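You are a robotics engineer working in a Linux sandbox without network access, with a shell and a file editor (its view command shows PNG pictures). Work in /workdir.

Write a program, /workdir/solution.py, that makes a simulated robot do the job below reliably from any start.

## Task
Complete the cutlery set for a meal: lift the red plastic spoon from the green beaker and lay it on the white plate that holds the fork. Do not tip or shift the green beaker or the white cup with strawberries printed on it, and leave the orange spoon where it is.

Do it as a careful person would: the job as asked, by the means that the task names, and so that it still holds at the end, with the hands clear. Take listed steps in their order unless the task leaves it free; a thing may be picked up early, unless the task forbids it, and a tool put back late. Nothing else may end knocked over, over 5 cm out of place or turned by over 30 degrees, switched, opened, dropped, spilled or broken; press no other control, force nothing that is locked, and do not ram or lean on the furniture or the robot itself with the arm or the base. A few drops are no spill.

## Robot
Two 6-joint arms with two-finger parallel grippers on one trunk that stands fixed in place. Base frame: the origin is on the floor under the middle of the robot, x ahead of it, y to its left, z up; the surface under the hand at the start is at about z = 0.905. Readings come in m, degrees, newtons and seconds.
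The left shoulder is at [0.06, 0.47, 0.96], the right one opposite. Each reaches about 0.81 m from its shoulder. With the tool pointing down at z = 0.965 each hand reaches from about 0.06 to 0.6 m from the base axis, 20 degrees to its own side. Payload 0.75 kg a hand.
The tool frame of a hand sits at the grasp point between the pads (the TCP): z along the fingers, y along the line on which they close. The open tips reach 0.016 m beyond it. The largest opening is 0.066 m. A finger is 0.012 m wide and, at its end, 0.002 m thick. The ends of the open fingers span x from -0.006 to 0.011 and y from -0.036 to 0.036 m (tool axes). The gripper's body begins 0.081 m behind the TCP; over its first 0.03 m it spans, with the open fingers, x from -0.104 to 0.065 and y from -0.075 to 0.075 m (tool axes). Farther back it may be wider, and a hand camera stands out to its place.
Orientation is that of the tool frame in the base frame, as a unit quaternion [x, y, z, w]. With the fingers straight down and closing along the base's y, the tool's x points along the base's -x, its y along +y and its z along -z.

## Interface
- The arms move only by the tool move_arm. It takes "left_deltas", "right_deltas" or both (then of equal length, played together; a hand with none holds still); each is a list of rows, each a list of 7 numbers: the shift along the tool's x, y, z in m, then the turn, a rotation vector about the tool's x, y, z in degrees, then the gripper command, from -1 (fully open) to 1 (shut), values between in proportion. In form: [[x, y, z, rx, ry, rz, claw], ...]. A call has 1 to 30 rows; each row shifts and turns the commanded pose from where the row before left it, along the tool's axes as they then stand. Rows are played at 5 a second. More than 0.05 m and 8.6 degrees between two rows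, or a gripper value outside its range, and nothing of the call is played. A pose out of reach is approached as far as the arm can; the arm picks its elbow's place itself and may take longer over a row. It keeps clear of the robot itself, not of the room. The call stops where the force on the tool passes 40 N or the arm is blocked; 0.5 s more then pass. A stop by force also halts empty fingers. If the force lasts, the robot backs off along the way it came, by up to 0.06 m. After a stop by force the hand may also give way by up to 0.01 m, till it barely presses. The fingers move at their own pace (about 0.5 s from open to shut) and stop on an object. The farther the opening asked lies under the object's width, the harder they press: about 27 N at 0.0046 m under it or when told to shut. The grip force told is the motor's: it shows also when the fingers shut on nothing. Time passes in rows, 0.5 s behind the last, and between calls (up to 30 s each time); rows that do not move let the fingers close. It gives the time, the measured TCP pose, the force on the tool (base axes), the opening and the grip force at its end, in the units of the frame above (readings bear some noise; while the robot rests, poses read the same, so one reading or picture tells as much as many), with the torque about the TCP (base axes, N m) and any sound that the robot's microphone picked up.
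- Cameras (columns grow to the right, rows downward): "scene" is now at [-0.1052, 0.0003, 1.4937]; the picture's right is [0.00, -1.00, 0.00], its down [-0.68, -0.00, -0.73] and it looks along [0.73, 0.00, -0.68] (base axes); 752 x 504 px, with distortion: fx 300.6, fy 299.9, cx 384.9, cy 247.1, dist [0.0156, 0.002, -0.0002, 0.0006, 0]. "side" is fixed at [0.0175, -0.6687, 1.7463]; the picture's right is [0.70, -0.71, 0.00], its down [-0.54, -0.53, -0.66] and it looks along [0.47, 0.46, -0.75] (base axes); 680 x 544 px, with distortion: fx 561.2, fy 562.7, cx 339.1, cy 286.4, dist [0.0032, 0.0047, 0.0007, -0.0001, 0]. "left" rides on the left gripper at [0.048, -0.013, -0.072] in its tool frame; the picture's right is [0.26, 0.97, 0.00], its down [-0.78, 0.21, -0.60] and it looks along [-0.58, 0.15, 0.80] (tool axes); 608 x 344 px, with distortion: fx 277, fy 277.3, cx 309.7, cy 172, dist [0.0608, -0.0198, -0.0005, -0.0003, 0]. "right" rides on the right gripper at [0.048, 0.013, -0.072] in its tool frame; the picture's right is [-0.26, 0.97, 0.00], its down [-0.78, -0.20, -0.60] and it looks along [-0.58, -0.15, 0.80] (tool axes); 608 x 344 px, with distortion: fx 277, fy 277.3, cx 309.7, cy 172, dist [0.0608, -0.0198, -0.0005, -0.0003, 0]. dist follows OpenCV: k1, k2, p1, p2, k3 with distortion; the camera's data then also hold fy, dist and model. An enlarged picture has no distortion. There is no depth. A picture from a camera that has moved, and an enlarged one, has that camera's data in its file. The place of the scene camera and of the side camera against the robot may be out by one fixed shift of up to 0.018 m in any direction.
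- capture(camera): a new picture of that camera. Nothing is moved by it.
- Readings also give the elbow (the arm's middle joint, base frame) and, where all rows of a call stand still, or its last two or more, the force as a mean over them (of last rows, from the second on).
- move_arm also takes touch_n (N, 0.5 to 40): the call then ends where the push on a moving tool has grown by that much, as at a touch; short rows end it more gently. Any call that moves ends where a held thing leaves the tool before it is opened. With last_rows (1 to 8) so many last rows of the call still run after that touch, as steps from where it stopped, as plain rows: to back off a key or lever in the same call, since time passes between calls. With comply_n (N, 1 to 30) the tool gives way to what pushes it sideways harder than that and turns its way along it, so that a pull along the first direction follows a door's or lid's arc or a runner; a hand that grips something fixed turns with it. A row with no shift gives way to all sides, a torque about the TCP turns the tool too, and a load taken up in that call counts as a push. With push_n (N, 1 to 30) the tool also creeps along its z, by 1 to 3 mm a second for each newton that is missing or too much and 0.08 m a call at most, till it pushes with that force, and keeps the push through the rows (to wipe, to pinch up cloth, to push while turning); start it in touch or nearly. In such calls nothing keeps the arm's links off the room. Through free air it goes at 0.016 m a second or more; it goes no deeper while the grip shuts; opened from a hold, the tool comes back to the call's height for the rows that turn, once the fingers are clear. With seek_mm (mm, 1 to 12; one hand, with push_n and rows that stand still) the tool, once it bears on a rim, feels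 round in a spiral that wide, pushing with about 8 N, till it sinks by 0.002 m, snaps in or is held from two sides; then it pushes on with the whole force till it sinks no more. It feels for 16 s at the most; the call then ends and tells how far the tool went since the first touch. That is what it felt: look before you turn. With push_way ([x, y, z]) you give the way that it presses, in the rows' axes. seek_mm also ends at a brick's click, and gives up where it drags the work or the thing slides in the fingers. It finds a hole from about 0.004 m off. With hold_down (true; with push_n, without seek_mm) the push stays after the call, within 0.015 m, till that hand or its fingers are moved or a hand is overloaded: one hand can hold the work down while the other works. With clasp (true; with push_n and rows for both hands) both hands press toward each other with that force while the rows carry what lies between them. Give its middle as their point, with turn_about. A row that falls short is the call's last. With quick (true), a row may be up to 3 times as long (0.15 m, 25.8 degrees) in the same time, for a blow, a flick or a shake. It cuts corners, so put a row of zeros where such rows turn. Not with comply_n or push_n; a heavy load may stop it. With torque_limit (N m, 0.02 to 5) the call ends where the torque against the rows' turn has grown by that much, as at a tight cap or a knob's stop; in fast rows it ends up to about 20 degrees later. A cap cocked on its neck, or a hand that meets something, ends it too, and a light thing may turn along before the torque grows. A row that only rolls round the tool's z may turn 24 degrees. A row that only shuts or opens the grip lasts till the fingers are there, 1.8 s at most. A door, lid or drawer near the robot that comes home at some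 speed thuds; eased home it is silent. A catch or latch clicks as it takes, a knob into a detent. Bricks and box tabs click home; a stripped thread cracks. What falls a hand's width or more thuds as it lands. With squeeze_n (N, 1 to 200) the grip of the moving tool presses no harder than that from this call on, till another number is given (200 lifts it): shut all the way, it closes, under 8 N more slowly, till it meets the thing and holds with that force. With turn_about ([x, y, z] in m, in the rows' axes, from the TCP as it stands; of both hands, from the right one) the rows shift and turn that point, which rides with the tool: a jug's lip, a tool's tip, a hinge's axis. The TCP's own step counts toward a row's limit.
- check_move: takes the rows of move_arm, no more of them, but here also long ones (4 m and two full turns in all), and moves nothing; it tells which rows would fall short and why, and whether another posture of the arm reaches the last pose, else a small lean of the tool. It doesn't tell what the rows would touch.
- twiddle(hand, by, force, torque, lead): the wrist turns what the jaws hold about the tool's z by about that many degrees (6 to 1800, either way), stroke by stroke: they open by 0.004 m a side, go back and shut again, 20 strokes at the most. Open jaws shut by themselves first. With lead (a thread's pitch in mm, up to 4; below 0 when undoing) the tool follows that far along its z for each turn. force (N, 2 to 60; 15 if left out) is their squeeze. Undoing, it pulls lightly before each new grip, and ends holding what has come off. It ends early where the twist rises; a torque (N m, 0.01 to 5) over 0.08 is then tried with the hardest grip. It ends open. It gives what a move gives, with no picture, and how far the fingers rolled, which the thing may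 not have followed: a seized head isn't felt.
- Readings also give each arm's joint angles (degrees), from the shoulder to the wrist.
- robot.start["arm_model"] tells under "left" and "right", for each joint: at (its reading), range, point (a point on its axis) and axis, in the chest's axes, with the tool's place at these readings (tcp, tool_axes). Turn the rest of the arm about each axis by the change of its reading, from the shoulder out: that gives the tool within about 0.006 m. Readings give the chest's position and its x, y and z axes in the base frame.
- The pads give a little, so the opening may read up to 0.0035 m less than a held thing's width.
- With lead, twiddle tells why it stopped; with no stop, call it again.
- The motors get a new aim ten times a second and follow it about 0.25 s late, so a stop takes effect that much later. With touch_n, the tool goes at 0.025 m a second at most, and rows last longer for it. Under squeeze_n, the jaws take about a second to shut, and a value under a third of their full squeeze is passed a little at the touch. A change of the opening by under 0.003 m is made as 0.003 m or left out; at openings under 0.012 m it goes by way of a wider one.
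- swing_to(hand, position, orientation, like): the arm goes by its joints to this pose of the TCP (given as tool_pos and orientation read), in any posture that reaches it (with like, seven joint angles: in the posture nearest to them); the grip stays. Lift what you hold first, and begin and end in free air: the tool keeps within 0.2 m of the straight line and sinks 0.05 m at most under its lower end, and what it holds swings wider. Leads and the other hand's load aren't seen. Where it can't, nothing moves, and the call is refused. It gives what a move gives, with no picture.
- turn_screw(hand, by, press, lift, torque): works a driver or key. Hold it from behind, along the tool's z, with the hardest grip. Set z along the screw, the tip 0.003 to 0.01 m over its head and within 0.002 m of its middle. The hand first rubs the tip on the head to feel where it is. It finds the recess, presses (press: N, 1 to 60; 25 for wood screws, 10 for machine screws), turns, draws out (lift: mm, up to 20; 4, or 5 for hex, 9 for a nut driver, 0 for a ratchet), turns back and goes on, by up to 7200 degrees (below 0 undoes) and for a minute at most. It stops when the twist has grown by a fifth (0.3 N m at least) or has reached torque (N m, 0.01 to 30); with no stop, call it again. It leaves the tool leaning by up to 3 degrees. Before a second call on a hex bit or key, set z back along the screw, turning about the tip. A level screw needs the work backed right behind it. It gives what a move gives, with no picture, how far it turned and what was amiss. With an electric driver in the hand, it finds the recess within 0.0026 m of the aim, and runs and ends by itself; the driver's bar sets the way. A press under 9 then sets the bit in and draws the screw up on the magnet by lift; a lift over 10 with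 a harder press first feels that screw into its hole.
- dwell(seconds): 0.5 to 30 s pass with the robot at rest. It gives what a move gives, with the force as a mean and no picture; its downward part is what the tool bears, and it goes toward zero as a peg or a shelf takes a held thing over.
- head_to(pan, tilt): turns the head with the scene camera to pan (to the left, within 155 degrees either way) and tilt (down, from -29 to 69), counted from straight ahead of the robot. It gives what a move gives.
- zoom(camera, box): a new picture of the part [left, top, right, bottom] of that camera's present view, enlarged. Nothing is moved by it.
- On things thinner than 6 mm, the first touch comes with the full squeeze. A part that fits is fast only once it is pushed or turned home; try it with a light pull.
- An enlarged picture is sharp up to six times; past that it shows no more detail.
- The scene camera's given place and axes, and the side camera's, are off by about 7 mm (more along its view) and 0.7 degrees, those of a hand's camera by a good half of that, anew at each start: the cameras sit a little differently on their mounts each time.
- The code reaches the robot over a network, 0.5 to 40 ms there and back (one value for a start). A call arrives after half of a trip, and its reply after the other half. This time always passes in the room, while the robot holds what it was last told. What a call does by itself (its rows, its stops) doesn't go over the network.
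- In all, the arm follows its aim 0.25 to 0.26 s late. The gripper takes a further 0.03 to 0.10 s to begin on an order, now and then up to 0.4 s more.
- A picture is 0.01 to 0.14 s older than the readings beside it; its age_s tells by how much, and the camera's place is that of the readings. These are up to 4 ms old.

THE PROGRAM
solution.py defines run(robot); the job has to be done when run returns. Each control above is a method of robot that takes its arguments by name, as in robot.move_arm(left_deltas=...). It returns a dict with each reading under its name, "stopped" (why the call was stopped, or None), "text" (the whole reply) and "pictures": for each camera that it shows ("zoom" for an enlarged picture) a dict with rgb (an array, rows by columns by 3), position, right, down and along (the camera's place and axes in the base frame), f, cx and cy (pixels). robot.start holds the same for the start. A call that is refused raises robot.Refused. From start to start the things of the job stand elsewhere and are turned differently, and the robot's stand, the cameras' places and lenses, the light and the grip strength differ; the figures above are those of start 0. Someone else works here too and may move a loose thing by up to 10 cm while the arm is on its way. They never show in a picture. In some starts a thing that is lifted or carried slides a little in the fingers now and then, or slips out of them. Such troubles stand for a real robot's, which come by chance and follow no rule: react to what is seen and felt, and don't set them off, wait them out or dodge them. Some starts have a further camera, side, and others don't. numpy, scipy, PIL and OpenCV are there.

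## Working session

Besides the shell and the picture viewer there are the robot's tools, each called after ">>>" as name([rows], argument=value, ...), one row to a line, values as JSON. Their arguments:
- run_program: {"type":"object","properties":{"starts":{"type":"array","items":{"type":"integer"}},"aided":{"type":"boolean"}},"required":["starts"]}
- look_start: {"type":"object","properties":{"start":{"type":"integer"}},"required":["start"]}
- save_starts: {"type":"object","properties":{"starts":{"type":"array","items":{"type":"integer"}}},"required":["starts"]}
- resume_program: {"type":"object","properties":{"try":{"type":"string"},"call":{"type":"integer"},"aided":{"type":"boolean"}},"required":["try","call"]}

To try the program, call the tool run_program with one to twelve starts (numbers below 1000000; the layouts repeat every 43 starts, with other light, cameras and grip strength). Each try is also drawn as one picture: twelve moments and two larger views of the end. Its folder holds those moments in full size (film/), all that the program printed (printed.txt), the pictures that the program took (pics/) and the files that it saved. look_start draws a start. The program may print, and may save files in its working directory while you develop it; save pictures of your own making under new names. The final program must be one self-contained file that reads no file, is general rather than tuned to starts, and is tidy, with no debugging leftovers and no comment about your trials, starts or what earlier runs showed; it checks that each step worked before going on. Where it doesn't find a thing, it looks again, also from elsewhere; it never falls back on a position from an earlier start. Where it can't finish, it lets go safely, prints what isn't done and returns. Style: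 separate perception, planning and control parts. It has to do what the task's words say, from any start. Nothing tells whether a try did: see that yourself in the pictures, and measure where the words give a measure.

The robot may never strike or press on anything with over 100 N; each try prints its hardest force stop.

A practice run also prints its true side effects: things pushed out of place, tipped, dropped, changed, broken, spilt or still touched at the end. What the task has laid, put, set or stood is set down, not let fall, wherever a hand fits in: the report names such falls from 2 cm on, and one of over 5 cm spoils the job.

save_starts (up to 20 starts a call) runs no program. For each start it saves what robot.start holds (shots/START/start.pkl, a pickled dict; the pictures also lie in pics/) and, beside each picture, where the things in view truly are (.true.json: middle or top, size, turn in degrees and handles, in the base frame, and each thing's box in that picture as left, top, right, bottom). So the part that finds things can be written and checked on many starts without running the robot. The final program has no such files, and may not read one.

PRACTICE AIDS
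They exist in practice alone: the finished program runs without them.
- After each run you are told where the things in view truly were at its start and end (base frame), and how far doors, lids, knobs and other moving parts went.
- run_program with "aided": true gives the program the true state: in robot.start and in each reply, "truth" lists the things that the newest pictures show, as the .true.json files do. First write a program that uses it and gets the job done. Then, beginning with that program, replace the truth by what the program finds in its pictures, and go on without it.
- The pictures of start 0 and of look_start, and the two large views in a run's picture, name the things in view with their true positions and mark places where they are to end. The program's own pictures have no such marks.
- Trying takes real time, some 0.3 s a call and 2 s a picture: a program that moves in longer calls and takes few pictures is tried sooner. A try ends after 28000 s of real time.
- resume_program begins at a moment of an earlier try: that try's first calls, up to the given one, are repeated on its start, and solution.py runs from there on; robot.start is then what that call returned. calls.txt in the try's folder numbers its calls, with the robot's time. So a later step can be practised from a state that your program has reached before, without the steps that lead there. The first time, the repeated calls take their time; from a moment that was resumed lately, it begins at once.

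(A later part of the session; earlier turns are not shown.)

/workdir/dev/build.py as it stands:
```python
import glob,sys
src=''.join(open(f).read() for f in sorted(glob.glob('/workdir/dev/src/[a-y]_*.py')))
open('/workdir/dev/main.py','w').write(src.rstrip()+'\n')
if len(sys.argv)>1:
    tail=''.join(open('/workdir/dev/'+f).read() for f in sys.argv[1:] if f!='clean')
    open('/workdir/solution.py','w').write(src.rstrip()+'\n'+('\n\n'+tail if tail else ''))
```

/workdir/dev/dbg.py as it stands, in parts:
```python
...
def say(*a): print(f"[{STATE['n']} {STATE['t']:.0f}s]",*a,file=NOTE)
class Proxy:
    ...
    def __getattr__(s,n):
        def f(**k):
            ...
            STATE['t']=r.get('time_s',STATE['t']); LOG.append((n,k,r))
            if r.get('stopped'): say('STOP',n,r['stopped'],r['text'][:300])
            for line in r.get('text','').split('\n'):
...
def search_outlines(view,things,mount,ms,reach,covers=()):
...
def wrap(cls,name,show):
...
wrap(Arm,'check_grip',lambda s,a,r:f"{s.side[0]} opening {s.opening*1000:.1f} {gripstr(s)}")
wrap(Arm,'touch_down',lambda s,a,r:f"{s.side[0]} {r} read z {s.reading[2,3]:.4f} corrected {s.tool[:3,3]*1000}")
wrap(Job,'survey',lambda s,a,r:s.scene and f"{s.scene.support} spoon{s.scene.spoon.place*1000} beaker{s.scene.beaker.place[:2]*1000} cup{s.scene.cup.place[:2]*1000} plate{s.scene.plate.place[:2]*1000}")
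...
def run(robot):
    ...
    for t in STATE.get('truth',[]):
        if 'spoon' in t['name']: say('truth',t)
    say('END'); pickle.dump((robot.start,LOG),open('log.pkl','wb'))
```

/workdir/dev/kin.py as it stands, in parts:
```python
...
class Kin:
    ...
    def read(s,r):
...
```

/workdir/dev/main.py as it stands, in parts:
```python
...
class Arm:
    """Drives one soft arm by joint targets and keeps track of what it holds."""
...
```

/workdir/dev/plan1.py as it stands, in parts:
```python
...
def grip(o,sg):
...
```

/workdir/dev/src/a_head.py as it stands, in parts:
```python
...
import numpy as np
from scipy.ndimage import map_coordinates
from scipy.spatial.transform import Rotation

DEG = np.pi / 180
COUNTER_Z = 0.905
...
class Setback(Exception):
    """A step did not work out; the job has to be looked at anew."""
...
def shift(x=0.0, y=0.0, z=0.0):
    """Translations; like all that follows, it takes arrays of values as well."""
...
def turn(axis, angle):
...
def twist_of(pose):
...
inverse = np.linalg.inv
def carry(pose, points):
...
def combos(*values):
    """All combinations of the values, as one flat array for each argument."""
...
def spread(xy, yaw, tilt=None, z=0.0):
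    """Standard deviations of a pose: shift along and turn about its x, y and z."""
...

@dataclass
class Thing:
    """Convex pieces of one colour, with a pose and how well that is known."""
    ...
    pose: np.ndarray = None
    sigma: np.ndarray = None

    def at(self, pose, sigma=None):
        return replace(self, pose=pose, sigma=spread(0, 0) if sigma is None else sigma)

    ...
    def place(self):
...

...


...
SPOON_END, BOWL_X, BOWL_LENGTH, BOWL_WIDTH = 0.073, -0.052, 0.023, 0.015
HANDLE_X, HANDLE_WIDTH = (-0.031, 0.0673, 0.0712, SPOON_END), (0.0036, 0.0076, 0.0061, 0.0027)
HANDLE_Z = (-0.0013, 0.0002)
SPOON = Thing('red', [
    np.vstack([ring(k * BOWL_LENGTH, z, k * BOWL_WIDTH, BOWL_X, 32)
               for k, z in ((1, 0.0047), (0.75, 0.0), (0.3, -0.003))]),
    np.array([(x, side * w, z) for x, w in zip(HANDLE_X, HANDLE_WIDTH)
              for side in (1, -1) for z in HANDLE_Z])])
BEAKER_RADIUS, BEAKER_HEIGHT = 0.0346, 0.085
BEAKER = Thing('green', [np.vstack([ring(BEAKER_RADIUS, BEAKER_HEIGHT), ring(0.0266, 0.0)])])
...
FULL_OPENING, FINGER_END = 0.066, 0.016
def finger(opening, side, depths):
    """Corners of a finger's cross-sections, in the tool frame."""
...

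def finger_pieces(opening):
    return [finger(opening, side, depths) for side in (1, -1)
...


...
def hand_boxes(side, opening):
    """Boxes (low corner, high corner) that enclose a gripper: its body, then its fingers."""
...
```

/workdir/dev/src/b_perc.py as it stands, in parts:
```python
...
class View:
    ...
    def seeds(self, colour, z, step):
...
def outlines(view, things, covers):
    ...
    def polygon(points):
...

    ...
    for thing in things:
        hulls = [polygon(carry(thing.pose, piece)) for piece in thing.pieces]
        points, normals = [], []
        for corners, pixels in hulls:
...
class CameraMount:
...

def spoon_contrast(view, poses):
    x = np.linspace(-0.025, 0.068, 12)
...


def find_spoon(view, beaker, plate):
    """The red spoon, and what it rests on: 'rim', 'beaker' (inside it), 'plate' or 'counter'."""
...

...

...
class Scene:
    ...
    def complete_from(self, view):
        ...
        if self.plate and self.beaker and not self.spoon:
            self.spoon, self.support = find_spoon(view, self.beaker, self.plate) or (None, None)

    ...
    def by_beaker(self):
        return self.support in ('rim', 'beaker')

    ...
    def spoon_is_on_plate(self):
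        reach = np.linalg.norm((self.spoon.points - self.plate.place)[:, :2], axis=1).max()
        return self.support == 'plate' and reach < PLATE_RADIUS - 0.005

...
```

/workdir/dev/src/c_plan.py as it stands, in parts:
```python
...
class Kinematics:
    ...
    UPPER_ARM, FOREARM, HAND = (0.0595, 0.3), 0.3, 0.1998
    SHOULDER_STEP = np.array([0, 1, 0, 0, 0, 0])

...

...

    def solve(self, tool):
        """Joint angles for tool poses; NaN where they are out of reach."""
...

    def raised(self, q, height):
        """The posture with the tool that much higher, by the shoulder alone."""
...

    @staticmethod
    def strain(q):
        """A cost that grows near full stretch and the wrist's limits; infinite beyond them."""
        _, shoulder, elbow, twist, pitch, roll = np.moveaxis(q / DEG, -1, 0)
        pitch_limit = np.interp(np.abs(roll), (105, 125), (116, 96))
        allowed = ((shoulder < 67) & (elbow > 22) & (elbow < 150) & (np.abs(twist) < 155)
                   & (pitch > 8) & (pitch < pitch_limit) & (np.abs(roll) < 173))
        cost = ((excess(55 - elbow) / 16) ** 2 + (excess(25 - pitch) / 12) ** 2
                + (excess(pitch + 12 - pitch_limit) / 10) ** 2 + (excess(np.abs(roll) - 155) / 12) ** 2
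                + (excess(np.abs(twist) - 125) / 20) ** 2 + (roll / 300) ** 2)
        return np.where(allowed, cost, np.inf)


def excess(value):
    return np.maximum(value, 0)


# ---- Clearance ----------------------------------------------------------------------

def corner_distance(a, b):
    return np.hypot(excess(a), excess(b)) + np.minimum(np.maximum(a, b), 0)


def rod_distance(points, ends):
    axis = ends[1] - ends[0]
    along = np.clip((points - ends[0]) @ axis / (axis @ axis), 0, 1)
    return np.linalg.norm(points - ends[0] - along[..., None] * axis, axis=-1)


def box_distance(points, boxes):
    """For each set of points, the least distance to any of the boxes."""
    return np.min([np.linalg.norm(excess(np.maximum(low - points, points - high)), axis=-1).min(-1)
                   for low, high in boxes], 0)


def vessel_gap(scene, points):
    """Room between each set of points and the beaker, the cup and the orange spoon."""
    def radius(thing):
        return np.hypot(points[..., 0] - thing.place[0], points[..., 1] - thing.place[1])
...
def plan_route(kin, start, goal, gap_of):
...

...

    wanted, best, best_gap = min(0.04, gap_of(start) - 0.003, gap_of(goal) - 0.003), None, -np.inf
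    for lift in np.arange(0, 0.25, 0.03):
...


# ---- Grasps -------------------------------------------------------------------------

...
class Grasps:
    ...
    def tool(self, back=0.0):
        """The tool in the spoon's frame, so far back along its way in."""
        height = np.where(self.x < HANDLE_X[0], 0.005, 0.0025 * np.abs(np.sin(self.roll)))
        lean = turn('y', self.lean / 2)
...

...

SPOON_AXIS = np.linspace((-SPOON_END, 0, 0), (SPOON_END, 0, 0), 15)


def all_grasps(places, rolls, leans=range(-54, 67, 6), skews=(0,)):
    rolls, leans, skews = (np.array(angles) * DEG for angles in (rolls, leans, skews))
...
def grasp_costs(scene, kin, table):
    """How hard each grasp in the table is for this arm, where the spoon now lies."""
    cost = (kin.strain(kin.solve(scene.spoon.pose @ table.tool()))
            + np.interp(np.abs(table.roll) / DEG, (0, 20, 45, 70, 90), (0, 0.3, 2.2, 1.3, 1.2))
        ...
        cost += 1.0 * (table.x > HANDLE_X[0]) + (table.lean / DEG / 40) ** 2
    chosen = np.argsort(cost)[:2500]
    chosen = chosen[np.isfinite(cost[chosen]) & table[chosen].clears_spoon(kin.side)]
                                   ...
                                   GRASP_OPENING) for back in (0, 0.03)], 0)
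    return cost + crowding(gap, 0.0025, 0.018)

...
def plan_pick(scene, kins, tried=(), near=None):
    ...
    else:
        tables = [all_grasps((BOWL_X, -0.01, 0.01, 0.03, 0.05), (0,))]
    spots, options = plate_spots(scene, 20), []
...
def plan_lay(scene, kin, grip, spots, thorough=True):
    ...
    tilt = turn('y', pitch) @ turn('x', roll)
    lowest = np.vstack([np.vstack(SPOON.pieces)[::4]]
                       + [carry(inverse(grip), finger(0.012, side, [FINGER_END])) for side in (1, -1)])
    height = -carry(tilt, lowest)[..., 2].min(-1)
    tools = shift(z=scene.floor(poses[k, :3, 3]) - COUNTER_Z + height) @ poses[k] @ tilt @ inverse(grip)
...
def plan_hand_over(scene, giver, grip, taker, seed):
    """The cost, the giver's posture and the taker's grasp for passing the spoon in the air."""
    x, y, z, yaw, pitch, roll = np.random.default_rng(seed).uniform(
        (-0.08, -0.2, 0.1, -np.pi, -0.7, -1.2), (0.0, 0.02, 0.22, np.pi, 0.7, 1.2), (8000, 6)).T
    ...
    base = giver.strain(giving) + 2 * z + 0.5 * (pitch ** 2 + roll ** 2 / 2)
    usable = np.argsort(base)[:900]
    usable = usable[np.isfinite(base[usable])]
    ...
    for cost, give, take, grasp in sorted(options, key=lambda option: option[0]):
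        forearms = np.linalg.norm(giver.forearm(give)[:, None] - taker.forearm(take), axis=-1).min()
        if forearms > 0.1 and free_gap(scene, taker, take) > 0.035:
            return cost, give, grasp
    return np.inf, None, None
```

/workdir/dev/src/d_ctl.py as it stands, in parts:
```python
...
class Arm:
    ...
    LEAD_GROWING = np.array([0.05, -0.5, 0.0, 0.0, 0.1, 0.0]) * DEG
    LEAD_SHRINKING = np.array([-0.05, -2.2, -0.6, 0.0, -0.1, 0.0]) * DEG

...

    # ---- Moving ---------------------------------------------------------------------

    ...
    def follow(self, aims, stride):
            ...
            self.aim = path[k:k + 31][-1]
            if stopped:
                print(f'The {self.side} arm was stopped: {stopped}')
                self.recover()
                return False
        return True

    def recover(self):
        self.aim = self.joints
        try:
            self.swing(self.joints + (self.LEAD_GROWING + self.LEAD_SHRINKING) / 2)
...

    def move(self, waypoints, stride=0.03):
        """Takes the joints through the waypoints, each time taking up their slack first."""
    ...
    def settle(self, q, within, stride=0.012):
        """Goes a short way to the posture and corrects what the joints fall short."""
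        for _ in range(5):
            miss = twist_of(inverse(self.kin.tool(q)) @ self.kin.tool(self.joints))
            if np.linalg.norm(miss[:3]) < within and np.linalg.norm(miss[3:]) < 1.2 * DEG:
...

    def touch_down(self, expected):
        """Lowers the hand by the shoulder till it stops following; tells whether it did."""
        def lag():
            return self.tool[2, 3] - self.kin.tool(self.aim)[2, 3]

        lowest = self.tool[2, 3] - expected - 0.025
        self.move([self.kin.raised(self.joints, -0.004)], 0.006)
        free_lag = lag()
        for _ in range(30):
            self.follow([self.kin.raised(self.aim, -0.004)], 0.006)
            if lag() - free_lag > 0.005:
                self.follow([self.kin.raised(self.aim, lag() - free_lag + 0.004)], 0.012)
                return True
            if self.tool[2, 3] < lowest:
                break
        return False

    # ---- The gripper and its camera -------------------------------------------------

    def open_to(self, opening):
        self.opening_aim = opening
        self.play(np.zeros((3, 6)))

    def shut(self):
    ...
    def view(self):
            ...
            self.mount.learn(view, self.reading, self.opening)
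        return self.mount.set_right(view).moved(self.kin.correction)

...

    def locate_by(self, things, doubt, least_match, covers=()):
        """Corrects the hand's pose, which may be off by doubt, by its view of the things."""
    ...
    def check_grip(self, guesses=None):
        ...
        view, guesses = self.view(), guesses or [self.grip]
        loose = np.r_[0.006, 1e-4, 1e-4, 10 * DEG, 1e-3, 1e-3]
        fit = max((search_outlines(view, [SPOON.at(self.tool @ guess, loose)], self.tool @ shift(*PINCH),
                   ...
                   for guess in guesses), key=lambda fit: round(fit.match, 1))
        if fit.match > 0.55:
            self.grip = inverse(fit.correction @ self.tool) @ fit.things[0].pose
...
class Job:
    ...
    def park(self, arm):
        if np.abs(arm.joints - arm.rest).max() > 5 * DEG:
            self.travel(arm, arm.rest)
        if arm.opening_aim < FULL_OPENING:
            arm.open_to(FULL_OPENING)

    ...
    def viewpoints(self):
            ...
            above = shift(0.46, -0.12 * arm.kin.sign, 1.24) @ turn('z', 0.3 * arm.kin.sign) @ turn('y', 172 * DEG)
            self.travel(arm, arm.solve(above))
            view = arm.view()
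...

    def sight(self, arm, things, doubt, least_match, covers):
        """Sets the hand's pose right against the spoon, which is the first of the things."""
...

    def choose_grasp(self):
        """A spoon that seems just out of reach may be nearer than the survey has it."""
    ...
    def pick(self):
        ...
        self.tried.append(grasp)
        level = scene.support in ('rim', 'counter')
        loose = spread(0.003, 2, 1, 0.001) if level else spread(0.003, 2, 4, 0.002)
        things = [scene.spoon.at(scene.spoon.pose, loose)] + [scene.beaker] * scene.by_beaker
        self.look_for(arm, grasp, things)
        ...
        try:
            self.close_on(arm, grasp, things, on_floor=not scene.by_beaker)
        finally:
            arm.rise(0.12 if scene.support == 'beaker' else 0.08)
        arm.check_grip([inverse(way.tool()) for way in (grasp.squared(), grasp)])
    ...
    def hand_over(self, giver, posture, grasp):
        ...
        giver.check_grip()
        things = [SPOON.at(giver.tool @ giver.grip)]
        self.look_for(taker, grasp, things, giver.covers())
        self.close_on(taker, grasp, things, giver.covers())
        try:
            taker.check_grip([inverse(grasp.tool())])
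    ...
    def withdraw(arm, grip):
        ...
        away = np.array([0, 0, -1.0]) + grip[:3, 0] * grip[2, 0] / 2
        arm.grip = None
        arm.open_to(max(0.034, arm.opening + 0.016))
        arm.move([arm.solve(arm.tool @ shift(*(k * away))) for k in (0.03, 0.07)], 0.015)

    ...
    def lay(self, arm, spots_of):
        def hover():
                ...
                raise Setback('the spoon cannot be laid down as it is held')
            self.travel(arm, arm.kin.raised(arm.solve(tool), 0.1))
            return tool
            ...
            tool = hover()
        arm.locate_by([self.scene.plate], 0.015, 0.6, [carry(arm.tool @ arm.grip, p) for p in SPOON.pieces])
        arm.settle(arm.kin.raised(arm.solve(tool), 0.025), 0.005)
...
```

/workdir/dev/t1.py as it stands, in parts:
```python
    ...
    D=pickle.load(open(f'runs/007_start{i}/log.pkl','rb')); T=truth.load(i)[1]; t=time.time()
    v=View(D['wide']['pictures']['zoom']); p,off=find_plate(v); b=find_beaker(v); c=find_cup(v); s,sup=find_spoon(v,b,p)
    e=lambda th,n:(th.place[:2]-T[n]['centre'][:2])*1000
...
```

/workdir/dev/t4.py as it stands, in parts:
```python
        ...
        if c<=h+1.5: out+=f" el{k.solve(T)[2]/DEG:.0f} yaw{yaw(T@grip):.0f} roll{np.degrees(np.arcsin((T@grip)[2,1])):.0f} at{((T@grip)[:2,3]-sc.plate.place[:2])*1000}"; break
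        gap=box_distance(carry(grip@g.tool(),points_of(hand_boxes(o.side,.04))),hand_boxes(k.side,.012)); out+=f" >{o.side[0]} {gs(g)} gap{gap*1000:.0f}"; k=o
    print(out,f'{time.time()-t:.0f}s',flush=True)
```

```bash
cd /workdir && python3 - <<'E'
def edit(p,*pairs):
    s=open(p).read()
    for a,b in pairs:
        if isinstance(a,tuple):
            i=s.index(a[0]); j=s.index(a[1],i) if a[1] else len(s); s=s[:i]+b+s[j:]
        else:
            assert a in s,(p,a); s=s.replace(a,b)
    open(p,'w').write(s)
open('dev/ed.py','w').write('''def edit(p,*pairs):
    p='/workdir/dev/src/'+p; s=open(p).read()
    for a,b in pairs:
        if isinstance(a,tuple):
            i=s.index(a[0]); j=s.index(a[1],i) if a[1] else len(s); s=s[:i]+b+s[j:]
        else:
            assert a in s,(p,a); s=s.replace(a,b)
    open(p,'w').write(s)
''')
edit('dev/src/a_head.py',
("from scipy.ndimage import map_coordinates\n","from scipy.ndimage import map_coordinates\nfrom scipy.optimize import least_squares\n"),
("    sigma: np.ndarray = None\n","    sigma: np.ndarray = None\n    screens: tuple = ()  # pieces that go with it and may hide it, such as fingers that hold it\n"))
edit('dev/src/b_perc.py',
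("        hulls = [polygon(carry(thing.pose, piece)) for piece in thing.pieces]\n",
 "        hiding += [(polygon(carry(thing.pose, piece))[1], 4.0) for piece in thing.screens]\n        hulls = [polygon(carry(thing.pose, piece)) for piece in thing.pieces]\n"),
(("def find_spoon","@dataclass\nclass Scene"),'''def come_to_rest(scene, pose):
    """The spoon at this place and heading, as it would lie on the counter or the plate."""
    level = shift(*pose[:2, 3]) @ turn('z', np.arctan2(pose[1, 0], pose[0, 0]))
    poses = level @ turn('y', np.arange(-20, 21) * DEG)
    underside = carry(poses, SPOON_UNDERSIDE)
    poses = shift(z=(scene.floor(underside) - underside[..., 2]).max(1)) @ poses
    return poses[carry(poses, [SPOON_WEIGHT])[:, 0, 2].argmin()]


def find_spoon(view, scene):
    """The red spoon and what it rests on: the beaker's 'rim', its 'bottom', or the 'floor'."""
    yaws = np.arange(0, 360, 5) * DEG

    def lying(z, step, keep=lambda places: slice(None)):
        places = view.seeds('red', z, step)
        places = places[keep(places)]
        k, yaw = combos(np.arange(len(places)), yaws)
        return shift(*places[k].T, z) @ turn('z', yaw) @ shift(-BOWL_X)

    def over_beaker(places):
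        return np.hypot(*(places - scene.beaker.place[:2]).T) < BEAKER_RADIUS + 0.01

    def onto_floor(pose):
        for _ in range(3):
            ray = pose[:3, 3] - view.origin
            pose = shift(*(ray * (come_to_rest(scene, pose)[2, 3] - pose[2, 3]) / ray[2])) @ pose
        return come_to_rest(scene, pose)

    yaw, steep, out = combos(yaws, np.arange(45, 70, 4) * DEG, (0, 0.004, 0.008))
    standing = turn('z', yaw) @ shift(out - 0.022, 0, 0.005) @ turn('y', -steep) @ shift(SPOON_END)
    guesses = {'rim': lying(COUNTER_Z + BEAKER_HEIGHT + 0.003, 0.004, over_beaker),
               'floor': lying(COUNTER_Z + 0.01, 0.006),
               'bottom': scene.beaker.pose @ standing}
    best, best_quality = (None, None), 0.55
    for support, poses in guesses.items():
        if not len(poses):
            continue
        pose = poses[spoon_contrast(view, poses).argmax()]
        things = [SPOON.at(onto_floor(pose) if support == 'floor' else pose,
                           spread(0.006, 5, *UNEVENNESS[support]))]
        if support != 'floor':
            things.append(scene.beaker.at(scene.beaker.pose, spread(0.003, 0)))
        fit = refine(view, *things)
        if fit.quality[0] > best_quality:
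            best, best_quality = (fit.things[0], support), fit.quality[0]
    return best


'''),
("def spoon_contrast","# How far the spoon's tilt (degrees) and height may differ from those expected on each support.\nUNEVENNESS = {'rim': (0.7, 0.0007), 'floor': (2, 0.001), 'bottom': (4, 0.003)}\n\n\ndef spoon_contrast"),
("find_spoon(view, self.beaker, self.plate) or (None, None)","find_spoon(view, self)"),
("return self.support in ('rim', 'beaker')","return self.support != 'floor'"),
("self.support == 'plate' and reach","self.support == 'floor' and reach"))
edit('dev/src/a_head.py',
("BEAKER_RADIUS, BEAKER_HEIGHT =","SPOON_AXIS = np.linspace((-SPOON_END, 0, 0), (SPOON_END, 0, 0), 15)\nSPOON_UNDERSIDE = np.array([(BOWL_X, 0, -0.003)] + [(x, 0, HANDLE_Z[0]) for x in np.linspace(-0.03, SPOON_END, 21)])\nSPOON_WEIGHT = (-0.015, 0, 0)  # its centre of mass\nBEAKER_RADIUS, BEAKER_HEIGHT ="))
edit('dev/src/c_plan.py',
("SPOON_AXIS = np.linspace((-SPOON_END, 0, 0), (SPOON_END, 0, 0), 15)\n\n\n",""),
("    SHOULDER_STEP = np","    RANGES = np.array([[-173, -100, 6, -173, -100, -173], [173, 69, 170, 173, 120, 173]]) * DEG\n    SHOULDER_STEP = np"),
("    def raised(self",'''    def nearest(self, tool, q):
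        """The posture that a short move from q can reach and that comes closest to the pose."""
        def misses(angles):
            miss = twist_of(inverse(tool) @ self.tool(angles))
            return np.r_[miss[:3], 0.04 * miss[3:], 0.004 * (angles - q)]

        return least_squares(misses, np.clip(q, *self.RANGES), bounds=self.RANGES, gtol=1e-12).x

    def raised(self'''),
("np.where(self.x < HANDLE_X[0], 0.005,","np.where(self.x < HANDLE_X[0], 0.0065,"),
("(np.abs(roll) < 173))","(np.abs(roll) < 170))"),
(("    wanted, best, best_gap = min","# ---- Grasps"),'''    def routes():
        yield from map(route, np.arange(0, 0.25, 0.03))
        for detour in np.random.default_rng(0).normal(size=(60, 6)) * (5, 8, 15, 10, 15, 10) * DEG:
            yield [np.clip(start + detour, *kin.RANGES), kin.raised(goal, 0.06), goal]

    wanted, best, best_gap = min(0.04, gap_of(start) - 0.003, gap_of(goal) - 0.003), None, -np.inf
    for waypoints in routes():
        legs = zip([start] + waypoints, waypoints)
        gap = gap_of(np.vstack([np.linspace(a, b, 14) for a, b in legs])).min()
        if gap >= wanted:
            return waypoints
        if gap > best_gap:
            best, best_gap = waypoints, gap
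    return best


'''),
("        tables = [all_grasps((BOWL_X, -0.01, 0.01, 0.03, 0.05), (0,))]","        tables = [all_grasps((BOWL_X, -0.01, 0.01, 0.03, 0.05), (0,), skews=range(-45, 46, 9))]"),
(("    cost = (kin.strain(kin.solve(scene.spoon.pose @ table.tool()))","    chosen = np.argsort(cost)[:2500]"),'''    tools, by_bowl = scene.spoon.pose @ table.tool(), table.x < HANDLE_X[0]
    cost = kin.strain(kin.solve(tools)) + (table.lean / DEG / 70) ** 2 + 0.3 * (table.x > 0.052)
    if scene.by_beaker:
        cost += (np.interp(np.abs(table.roll) / DEG, (0, 20, 45, 70, 90), (0, 0.3, 2.2, 1.3, 1.2))
                 + (table.skew / DEG / 18) ** 2 + 1.8 * by_bowl)
    else:
        # Only level jaws get both fingertips down beside something that lies flat.
        cost += (tools[:, 2, 1] / 0.08) ** 2 + (table.skew / DEG / 35) ** 2 + 1.0 * ~by_bowl
'''),
(("    x, y, z, yaw, pitch, roll = np.random","    usable = np.argsort(base)"),'''    random = np.random.default_rng(seed)
    x, y, z = random.uniform((-0.08, -0.12, 0.1), (0.0, 0.16, 0.25), (16000, 3)).T
    poses = shift(scene.plate.place[0] + x, y, COUNTER_Z + z)
    poses[:, :3, :3] = Rotation.from_quat(random.normal(size=(len(x), 4))).as_matrix()
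    giving, leaving = (giver.solve(poses @ inverse(grip) @ shift(z=-back)) for back in (0, 0.07))
    base = giver.strain(giving) + giver.strain(leaving) / 2 + 4 * z - 4 * x
'''),
("np.argsort(base)[:900]","np.argsort(base)[:1800]"),
)
edit('dev/src/d_ctl.py',
("[-0.05, -2.2, -0.6,","[-0.05, -2.4, -0.7,"),
(("    def solve(self, tool):","    # ---- Moving"),'''    def posture_for(self, tool):
        """The posture for a tool pose close to the present one."""
        q = self.kin.nearest(tool, self.joints)
        if np.linalg.norm((self.kin.tool(q) - tool)[:3, 3]) > 0.004:
            raise Setback(f'the {self.side} hand cannot reach there')
        return q

'''),
(("            if stopped:\n","    def move(self"),'''            if stopped:
                print(f'The {self.side} arm was stopped: {stopped}')
                self.aim = self.joints
                if self.grip is not None:
                    self.check_grip()
                return False
        return True

'''),
("for _ in range(5):\n            if self.move(plan_route","for _ in range(3):\n            if self.move(plan_route"),
(("    def touch_down","    # ---- The gripper"),'''    def touch_down(self, expected):
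        """Lowers the hand by the shoulder till it stops following, within the expected way."""
        def lag():
            return self.tool[2, 3] - self.kin.tool(self.aim)[2, 3]

        lowest = self.tool[2, 3] - expected - 0.025
        self.move([self.kin.raised(self.joints, -0.004)], 0.006)
        free_lag = lag()
        while self.kin.tool(self.aim)[2, 3] + free_lag > lowest:
            if not self.follow([self.kin.raised(self.aim, -0.004)], 0.006) or lag() - free_lag > 0.005:
                return
        raise Setback('no surface was felt where it should be')

    def ease_off(self):
        """Takes the fingertips just clear of the surface on which they bear."""
        clear = self.tool[2, 3] + 0.0008
        self.move([self.kin.raised(self.joints, 0.001)], 0.012)
        for _ in range(8):
            if self.tool[2, 3] > clear:
                return
            self.follow([self.kin.raised(self.aim, 0.002)], 0.006)

'''),
("        return self.mount.set_right(view).moved","        return self.mount.set_right(view).moved"),
(("    def locate_by","        jump ="),'''    def locate_by(self, things, doubt, least_match):
        """Corrects the hand's pose, which may be off by doubt, by its view of the things."""
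        sigma = spread(doubt, 280 * doubt, 280 * doubt, doubt)
        held = [] if self.grip is None else [carry(self.tool @ self.grip, piece) for piece in SPOON.pieces]
        fit = search_outlines(self.view(), things, self.tool, sigma, 6000 * doubt + 9, self.covers() + held)
'''),
(("        loose = np.r_[0.006","        if fit.match > 0.55"),'''        along = np.r_[0.006, 1e-4, 1e-4, 10 * DEG, 1e-3, 1e-3]
        swivel = 10 if self.opening > 2 * HANDLE_WIDTH[1] else 2  # a round bowl may sit askew
        play = np.r_[0.004, 0.001, 0.004, np.array([swivel, 12, swivel]) * DEG]
        fit = max((search_outlines(view, [SPOON.at(self.tool @ guess, along)], self.tool @ shift(*PINCH),
                                   play, 40, self.covers()) for guess in guesses),
                  key=lambda fit: round(fit.match, 1))
'''),
("            self.travel(arm, arm.rest)\n","            self.travel(arm, arm.rest)\n            arm.swing(arm.rest)\n"),
("self.travel(arm, arm.solve(above))","self.travel(arm, arm.kin.solve(above))"),
(("    def sight(self","    def choose_grasp"),'''    @staticmethod
    def sight(arm, things, doubt, least_match):
        """Sets the hand's pose right against the spoon, which is the first of the things."""
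        fit = arm.locate_by(things, doubt, least_match)
        if fit is None:
            raise Setback(f'the {arm.side} hand does not see the spoon where it should be')
        things[0] = fit.things[0].at(fit.things[0].pose, things[0].sigma / 2)

    def look_for(self, arm, grasp, things):
        self.travel(arm, plan_look(arm.kin, things, grasp, self.room_for(arm), self.setbacks))
        self.sight(arm, things, 0.015, 0.6)

    def close_on(self, arm, grasp, things):
        """Brings the open fingers round the spoon, by sight, and shuts them."""
        def approach(back, within, stride):
            arm.settle(arm.posture_for(things[0].pose @ grasp.tool(back)), within, stride)

        arm.opening_aim = GRASP_OPENING
        approach(0.05, 0.02, 0.02)
        approach(0.035, 0.004, 0.012)
        way_out = arm.joints
        try:
            self.sight(arm, things, 0.006, 0.45)
            approach(0.016, 0.002, 0.012)
            self.sight(arm, things, 0.003, 0.35)
            tips = carry(things[0].pose @ grasp.tool(), fingertips(GRASP_OPENING))
            if (tips[:, 2] > self.scene.floor(tips) + 0.001).all():
                approach(0.002, 0.0015, 0.006)
                self.sight(arm, things, 0.002, 0.3)
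                approach(0, 0.002, 0.006)
            else:
                arm.touch_down(0.008)
        except Setback:
            arm.move([way_out], 0.012)
            raise
        arm.shut()

'''),
("""        level = scene.support in ('rim', 'counter')
        loose = spread(0.003, 2, 1, 0.001) if level else spread(0.003, 2, 4, 0.002)
""","        loose = spread(0.003, 2, *UNEVENNESS[scene.support])\n"),
("self.close_on(arm, grasp, things, on_floor=not scene.by_beaker)","self.close_on(arm, grasp, things)"),
("scene.support == 'beaker'","scene.support == 'bottom'"),
("""        things = [SPOON.at(giver.tool @ giver.grip)]
        self.look_for(taker, grasp, things, giver.covers())
        self.close_on(taker, grasp, things, giver.covers())
""","""        fingers = [carry(inverse(giver.grip), piece) for piece in finger_pieces(giver.opening)]
        things = [replace(SPOON.at(giver.tool @ giver.grip), screens=fingers)]
        self.look_for(taker, grasp, things)
        self.close_on(taker, grasp, things)
"""),
("        arm.move([arm.solve(arm.tool @ shift(*(k * away))) for k in (0.03, 0.07)], 0.015)",
 "        arm.move([arm.kin.nearest(arm.tool @ shift(*(k * away)), arm.joints) for k in (0.03, 0.07)], 0.015)"),
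("            self.travel(arm, arm.kin.raised(arm.solve(tool), 0.1))","            self.travel(arm, arm.kin.raised(arm.kin.solve(tool), 0.1))"),
(("        arm.locate_by([self.scene.plate]","        arm.grip = None"),'''        arm.locate_by([self.scene.plate], 0.015, 0.6)
        try:
            arm.settle(arm.kin.raised(arm.posture_for(tool), 0.025), 0.005)
            arm.touch_down(0.025)
        except Setback:
            arm.rise(0.1)
            raise
        arm.ease_off()
'''),
)
edit('dev/src/a_head.py',("def finger_pieces","def fingertips(opening):\n    return np.vstack([finger(opening, side, [FINGER_END]) for side in (1, -1)])\n\n\ndef finger_pieces"))
edit('dev/src/c_plan.py',("""    lowest = np.vstack([np.vstack(SPOON.pieces)[::4]]
                       + [carry(inverse(grip), finger(0.012, side, [FINGER_END])) for side in (1, -1)])
""","    lowest = np.vstack([np.vstack(SPOON.pieces)[::4], carry(inverse(grip), fingertips(0.012))])\n"))
edit('dev/dbg.py',("wrap(Arm,'touch_down'","wrap(Arm,'ease_off',lambda s,a,r:f'z {s.reading[2,3]:.4f}')\nwrap(Arm,'touch_down'"),("r['stopped'],r['text'][:300])","r['stopped'])"),
("if 'spoon' in t['name']: say('truth',t)","if 'spoon' in t['name']: say('truth',t['centre'],t['tilt'])"))
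edit('dev/t1.py',("s,sup=find_spoon(v,b,p)","s,sup=find_spoon(v,Scene(p,off,b))"))
edit('dev/t4.py',("gap{gap*1000:.0f}\"; k=o","gap{gap*1000:.0f} q{give/DEG} {o.solve(k.tool(give)@grip@g.tool())/DEG} at{(k.tool(give)@grip)[:3,3]*100}\"; k=o"))
E
python3 dev/build.py dbg.py; export OMP_NUM_THREADS=1; (python3 dev/t4.py 0 1 4 5 8 11 14 19 > dev/tmp/a.txt &  python3 dev/t4.py 21 22 23 34 38 41 42 > dev/tmp/b.txt; wait); cat dev/tmp/a.txt dev/tmp/b.txt | sed 's/\. */ /g; s/lay 0 .*//' 
```

```text
 0 r x  20 r   0 a -42 f0 s0 el 60 gap  9 2s lay inf h0 8 >l x  60 r   0 a  27 f0 s0 gap21 q[37 30 60 52 41 34 ] [-61 28 73 84 59 -29 ] at[ 53 -1 111 ] 
 1 r x  50 r -78 a   0 f0 s0 el 85 gap 17 2s lay inf h0 9 >l x -12 r   0 a -27 f0 s0 gap31 q[ 56 36 67 -88 40 -32 ] [ -28 30 75 -71 49 -103 ] at[ 53 4 104 ] 
 4 r x  50 r   0 a  42 f0 s0 el 78 gap 44 4s lay inf h0 6 >l x  -4 r   0 a -27 f0 s0 gap36 q[ 63 35 64 -72 59 -2 ] [ -32 27 92 -118 40 19 ] at[ 52 3 104 ] 
 5 r x  20 r -66 a -18 f1 s0 el 50 gap  8 1s lay inf h0 5 >l x  60 r   0 a  27 f0 s0 gap23 q[ 60 41 54 -76 59 53 ] [ -26 47 54 -104 71 -105 ] at[ 52 -1 106 ] 
 8 l x  20 r -78 a  -6 f0 s0 el 72 gap 10 1s lay 3 8 h8 4 el53 yaw-171 roll-60 at[ -1 -30 ] 3s
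11 r x  20 r  78 a -18 f1 s0 el 53 gap  9 1s lay inf h0 5 >l x  60 r   0 a  27 f0 s0 gap23 q[ 47 41 50 -13 35 -98 ] [-26 39 61 -64 57 56 ] at[ 58 1 104 ] 
14 r x  30 r -24 a -48 f0 s0 el 45 gap  3 2s lay inf h1 0 >l x  60 r   0 a  27 f0 s0 gap16 q[40 40 51 66 38 14 ] [-58 24 90 105 62 -44 ] at[ 53 4 110 ] 
19 r x -40 r   0 a -54 f1 s12 el 47 gap  4 1s lay inf h0 4 >l x  60 r   0 a  27 f0 s0 gap58 q[ 51 37 51 -34 52 -27 ] [-25 45 53 -72 52 138 ] at[ 57 1 103 ] 
21 r x  50 r -72 a -12 f0 s0 el 55 gap 22 1s lay inf h1 2 >l x -12 r   0 a -27 f0 s0 gap21 q[ 59 42 60 -95 53 -27 ] [ -28 30 75 -71 49 -103 ] at[ 53 4 104 ] 
22 r x  50 r -78 a   0 f0 s0 el 91 gap 17 4s lay inf h0 9 >l x -12 r -10 a -18 f1 s0 gap23 q[  50 30 70 -100 33 -28 ] [-35 33 55 -37 42 50 ] at[ 56 1 110 ] 
23 r x  20 r -78 a  -6 f0 s0 el 50 gap 11 2s lay inf h0 9 >l x  60 r   0 a  27 f0 s0 gap21 q[  60 40 53 -64 43 -110 ] [ -26 27 68 -68 57 -126 ] at[ 50 6 105 ] 
34 r x  50 r -66 a  -6 f1 s0 el 47 gap 17 1s lay inf h0 5 >l x -12 r  10 a -18 f1 s0 gap28 q[34 28 71 61 23 -7 ] [-43 32 60 -23 35 -10 ] at[ 53 -2 106 ] 
38 r x  20 r -66 a -18 f1 s0 el 56 gap 10 1s lay inf h0 6 >l x  60 r   0 a  27 f0 s0 gap23 q[ 32 33 51 29 68 -68 ] [-57 37 74 121 39 -13 ] at[ 53 -9 105 ] 
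41 r x  20 r -48 a -12 f0 s0 el 77 gap 11 2s lay inf h0 7 >l x  60 r   0 a  18 f0 s0 gap22 q[  54 39 60 -100 24 -84 ] [ -28 22 76 -85 36 -105 ] at[ 55 5 108 ] 
42 r x  20 r   0 a -42 f0 s0 el 50 gap 10 2s lay inf h0 5 >l x  60 r   0 a  27 f0 s0 gap21 q[32 32 64 72 48 2 ] [-64 43 57 92 75 -28 ] at[ 54 -2 110 ] 
```

```bash
cd /workdir && python3 - <<'E'
import sys; sys.path.insert(0,'dev'); from ed import edit
edit('c_plan.py',
("    return cost + crowding(gap, 0.0025, 0.018)","    return cost + 1.6 * crowding(gap, 0.0025, 0.016)"),
("+ 1.8 * by_bowl)","+ 1.2 * by_bowl)"),
(("        forearms = np.linalg.norm","    return np.inf, None, None"),'''        arms = (giver, give), (taker, take)
        forearms = np.linalg.norm(giver.forearm(give)[:, None] - taker.forearm(take), axis=-1).min()
        hands = min(box_distance(carry(inverse(kin.tool(q)), other.forearm(other_q)),
                                 hand_boxes(kin.side, FULL_OPENING))
                    for (kin, q), (other, other_q) in (arms, arms[::-1]))
        if min(forearms, hands) > 0.08 and free_gap(scene, taker, take) > 0.035:
            return cost, give, grasp
'''))
E
cat > dev/drop.py <<'E'
_play=Arm.play; FAULT={}
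def play(s,tw):
    if 'at' not in FAULT:
        rng=np.random.default_rng(int(abs(s.robot.start['left_tool_pos'][0])*1e4)); FAULT.update(at=rng.integers(2,32),rows=0)
    if s.grip is not None and np.abs(tw).max()>0.012 and FAULT['rows']>=0:
        left=FAULT['at']-FAULT['rows']
        if len(tw)>=left and left>=0:
            if left: _play(s,tw[:left])
            s.opening_aim=0.04; _play(s,np.zeros((3,6))); s.opening_aim=0; _play(s,np.zeros((3,6))); FAULT['rows']=-1
            say('DROP at',s.reading[:3,3]*1000); return 'made-up slip'
        FAULT['rows']+=len(tw)
    return _play(s,tw)
Arm.play=play
E
python3 dev/build.py dbg.py drop.py; export OMP_NUM_THREADS=1; (python3 dev/t4.py 0 5 8 11 14 19 > dev/tmp/a.txt &  python3 dev/t4.py 20 23 24 29 31 42 > dev/tmp/b.txt; wait); cat dev/tmp/a.txt dev/tmp/b.txt | sed 's/ q\[.*//' 
```

```text
 0 l x  30 r  78 a -12 f1 s0 el 52 gap 16 2s lay 3.6 h8.8 el51 yaw9 roll60 at[ -1. -30.] 5s
 5 r x  30 r -60 a -24 f1 s0 el 49 gap 15 1s lay inf h1.1 >l x  60 r   0 a  27 f0 s0 gap15
 8 l x  20 r -78 a  -6 f0 s0 el 72 gap 10 1s lay 3.8 h8.4 el53 yaw-171 roll-60 at[ -1. -30.] 4s
11 r x  20 r  72 a -18 f1 s0 el 50 gap 10 1s lay inf h0.5 >l x  60 r   0 a  27 f0 s0 gap23
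14 r x  30 r -18 a -42 f0 s0 el 34 gap  9 2s lay inf h1.0 >l x  60 r   0 a  27 f0 s0 gap15
19 r x -40 r   0 a -54 f1 s12 el 47 gap  4 1s lay inf h0.4 >l x  60 r   0 a  27 f0 s0 gap58
20 r x -40 r   0 a -54 f1 s0 el 53 gap  4 0s lay inf h1.5 >l x  60 r   0 a  45 f0 s0 gap80
23 r x  20 r -78 a  -6 f0 s0 el 50 gap 11 2s lay inf h0.9 >l x  60 r   0 a  27 f0 s0 gap21
24 r x -40 r   0 a -51 f1 s0 el 51 gap  4 1s lay inf h0.1 >l x  60 r   0 a  18 f0 s0 gap34
29 l x  20 r  42 a -12 f1 s0 el 44 gap 15 3s lay 0.2 el52 yaw-1 roll0 at[ -0. -15.] 3s
31 r x -40 r   0 a -48 f1 s0 el 51 gap  5 1s lay 6.7 h0.2 >l x  60 r   0 a  18 f0 s0 gap27
42 r x  20 r   0 a -42 f0 s0 el 50 gap 10 2s lay inf h0.5 >l x  60 r   0 a  27 f0 s0 gap21
```

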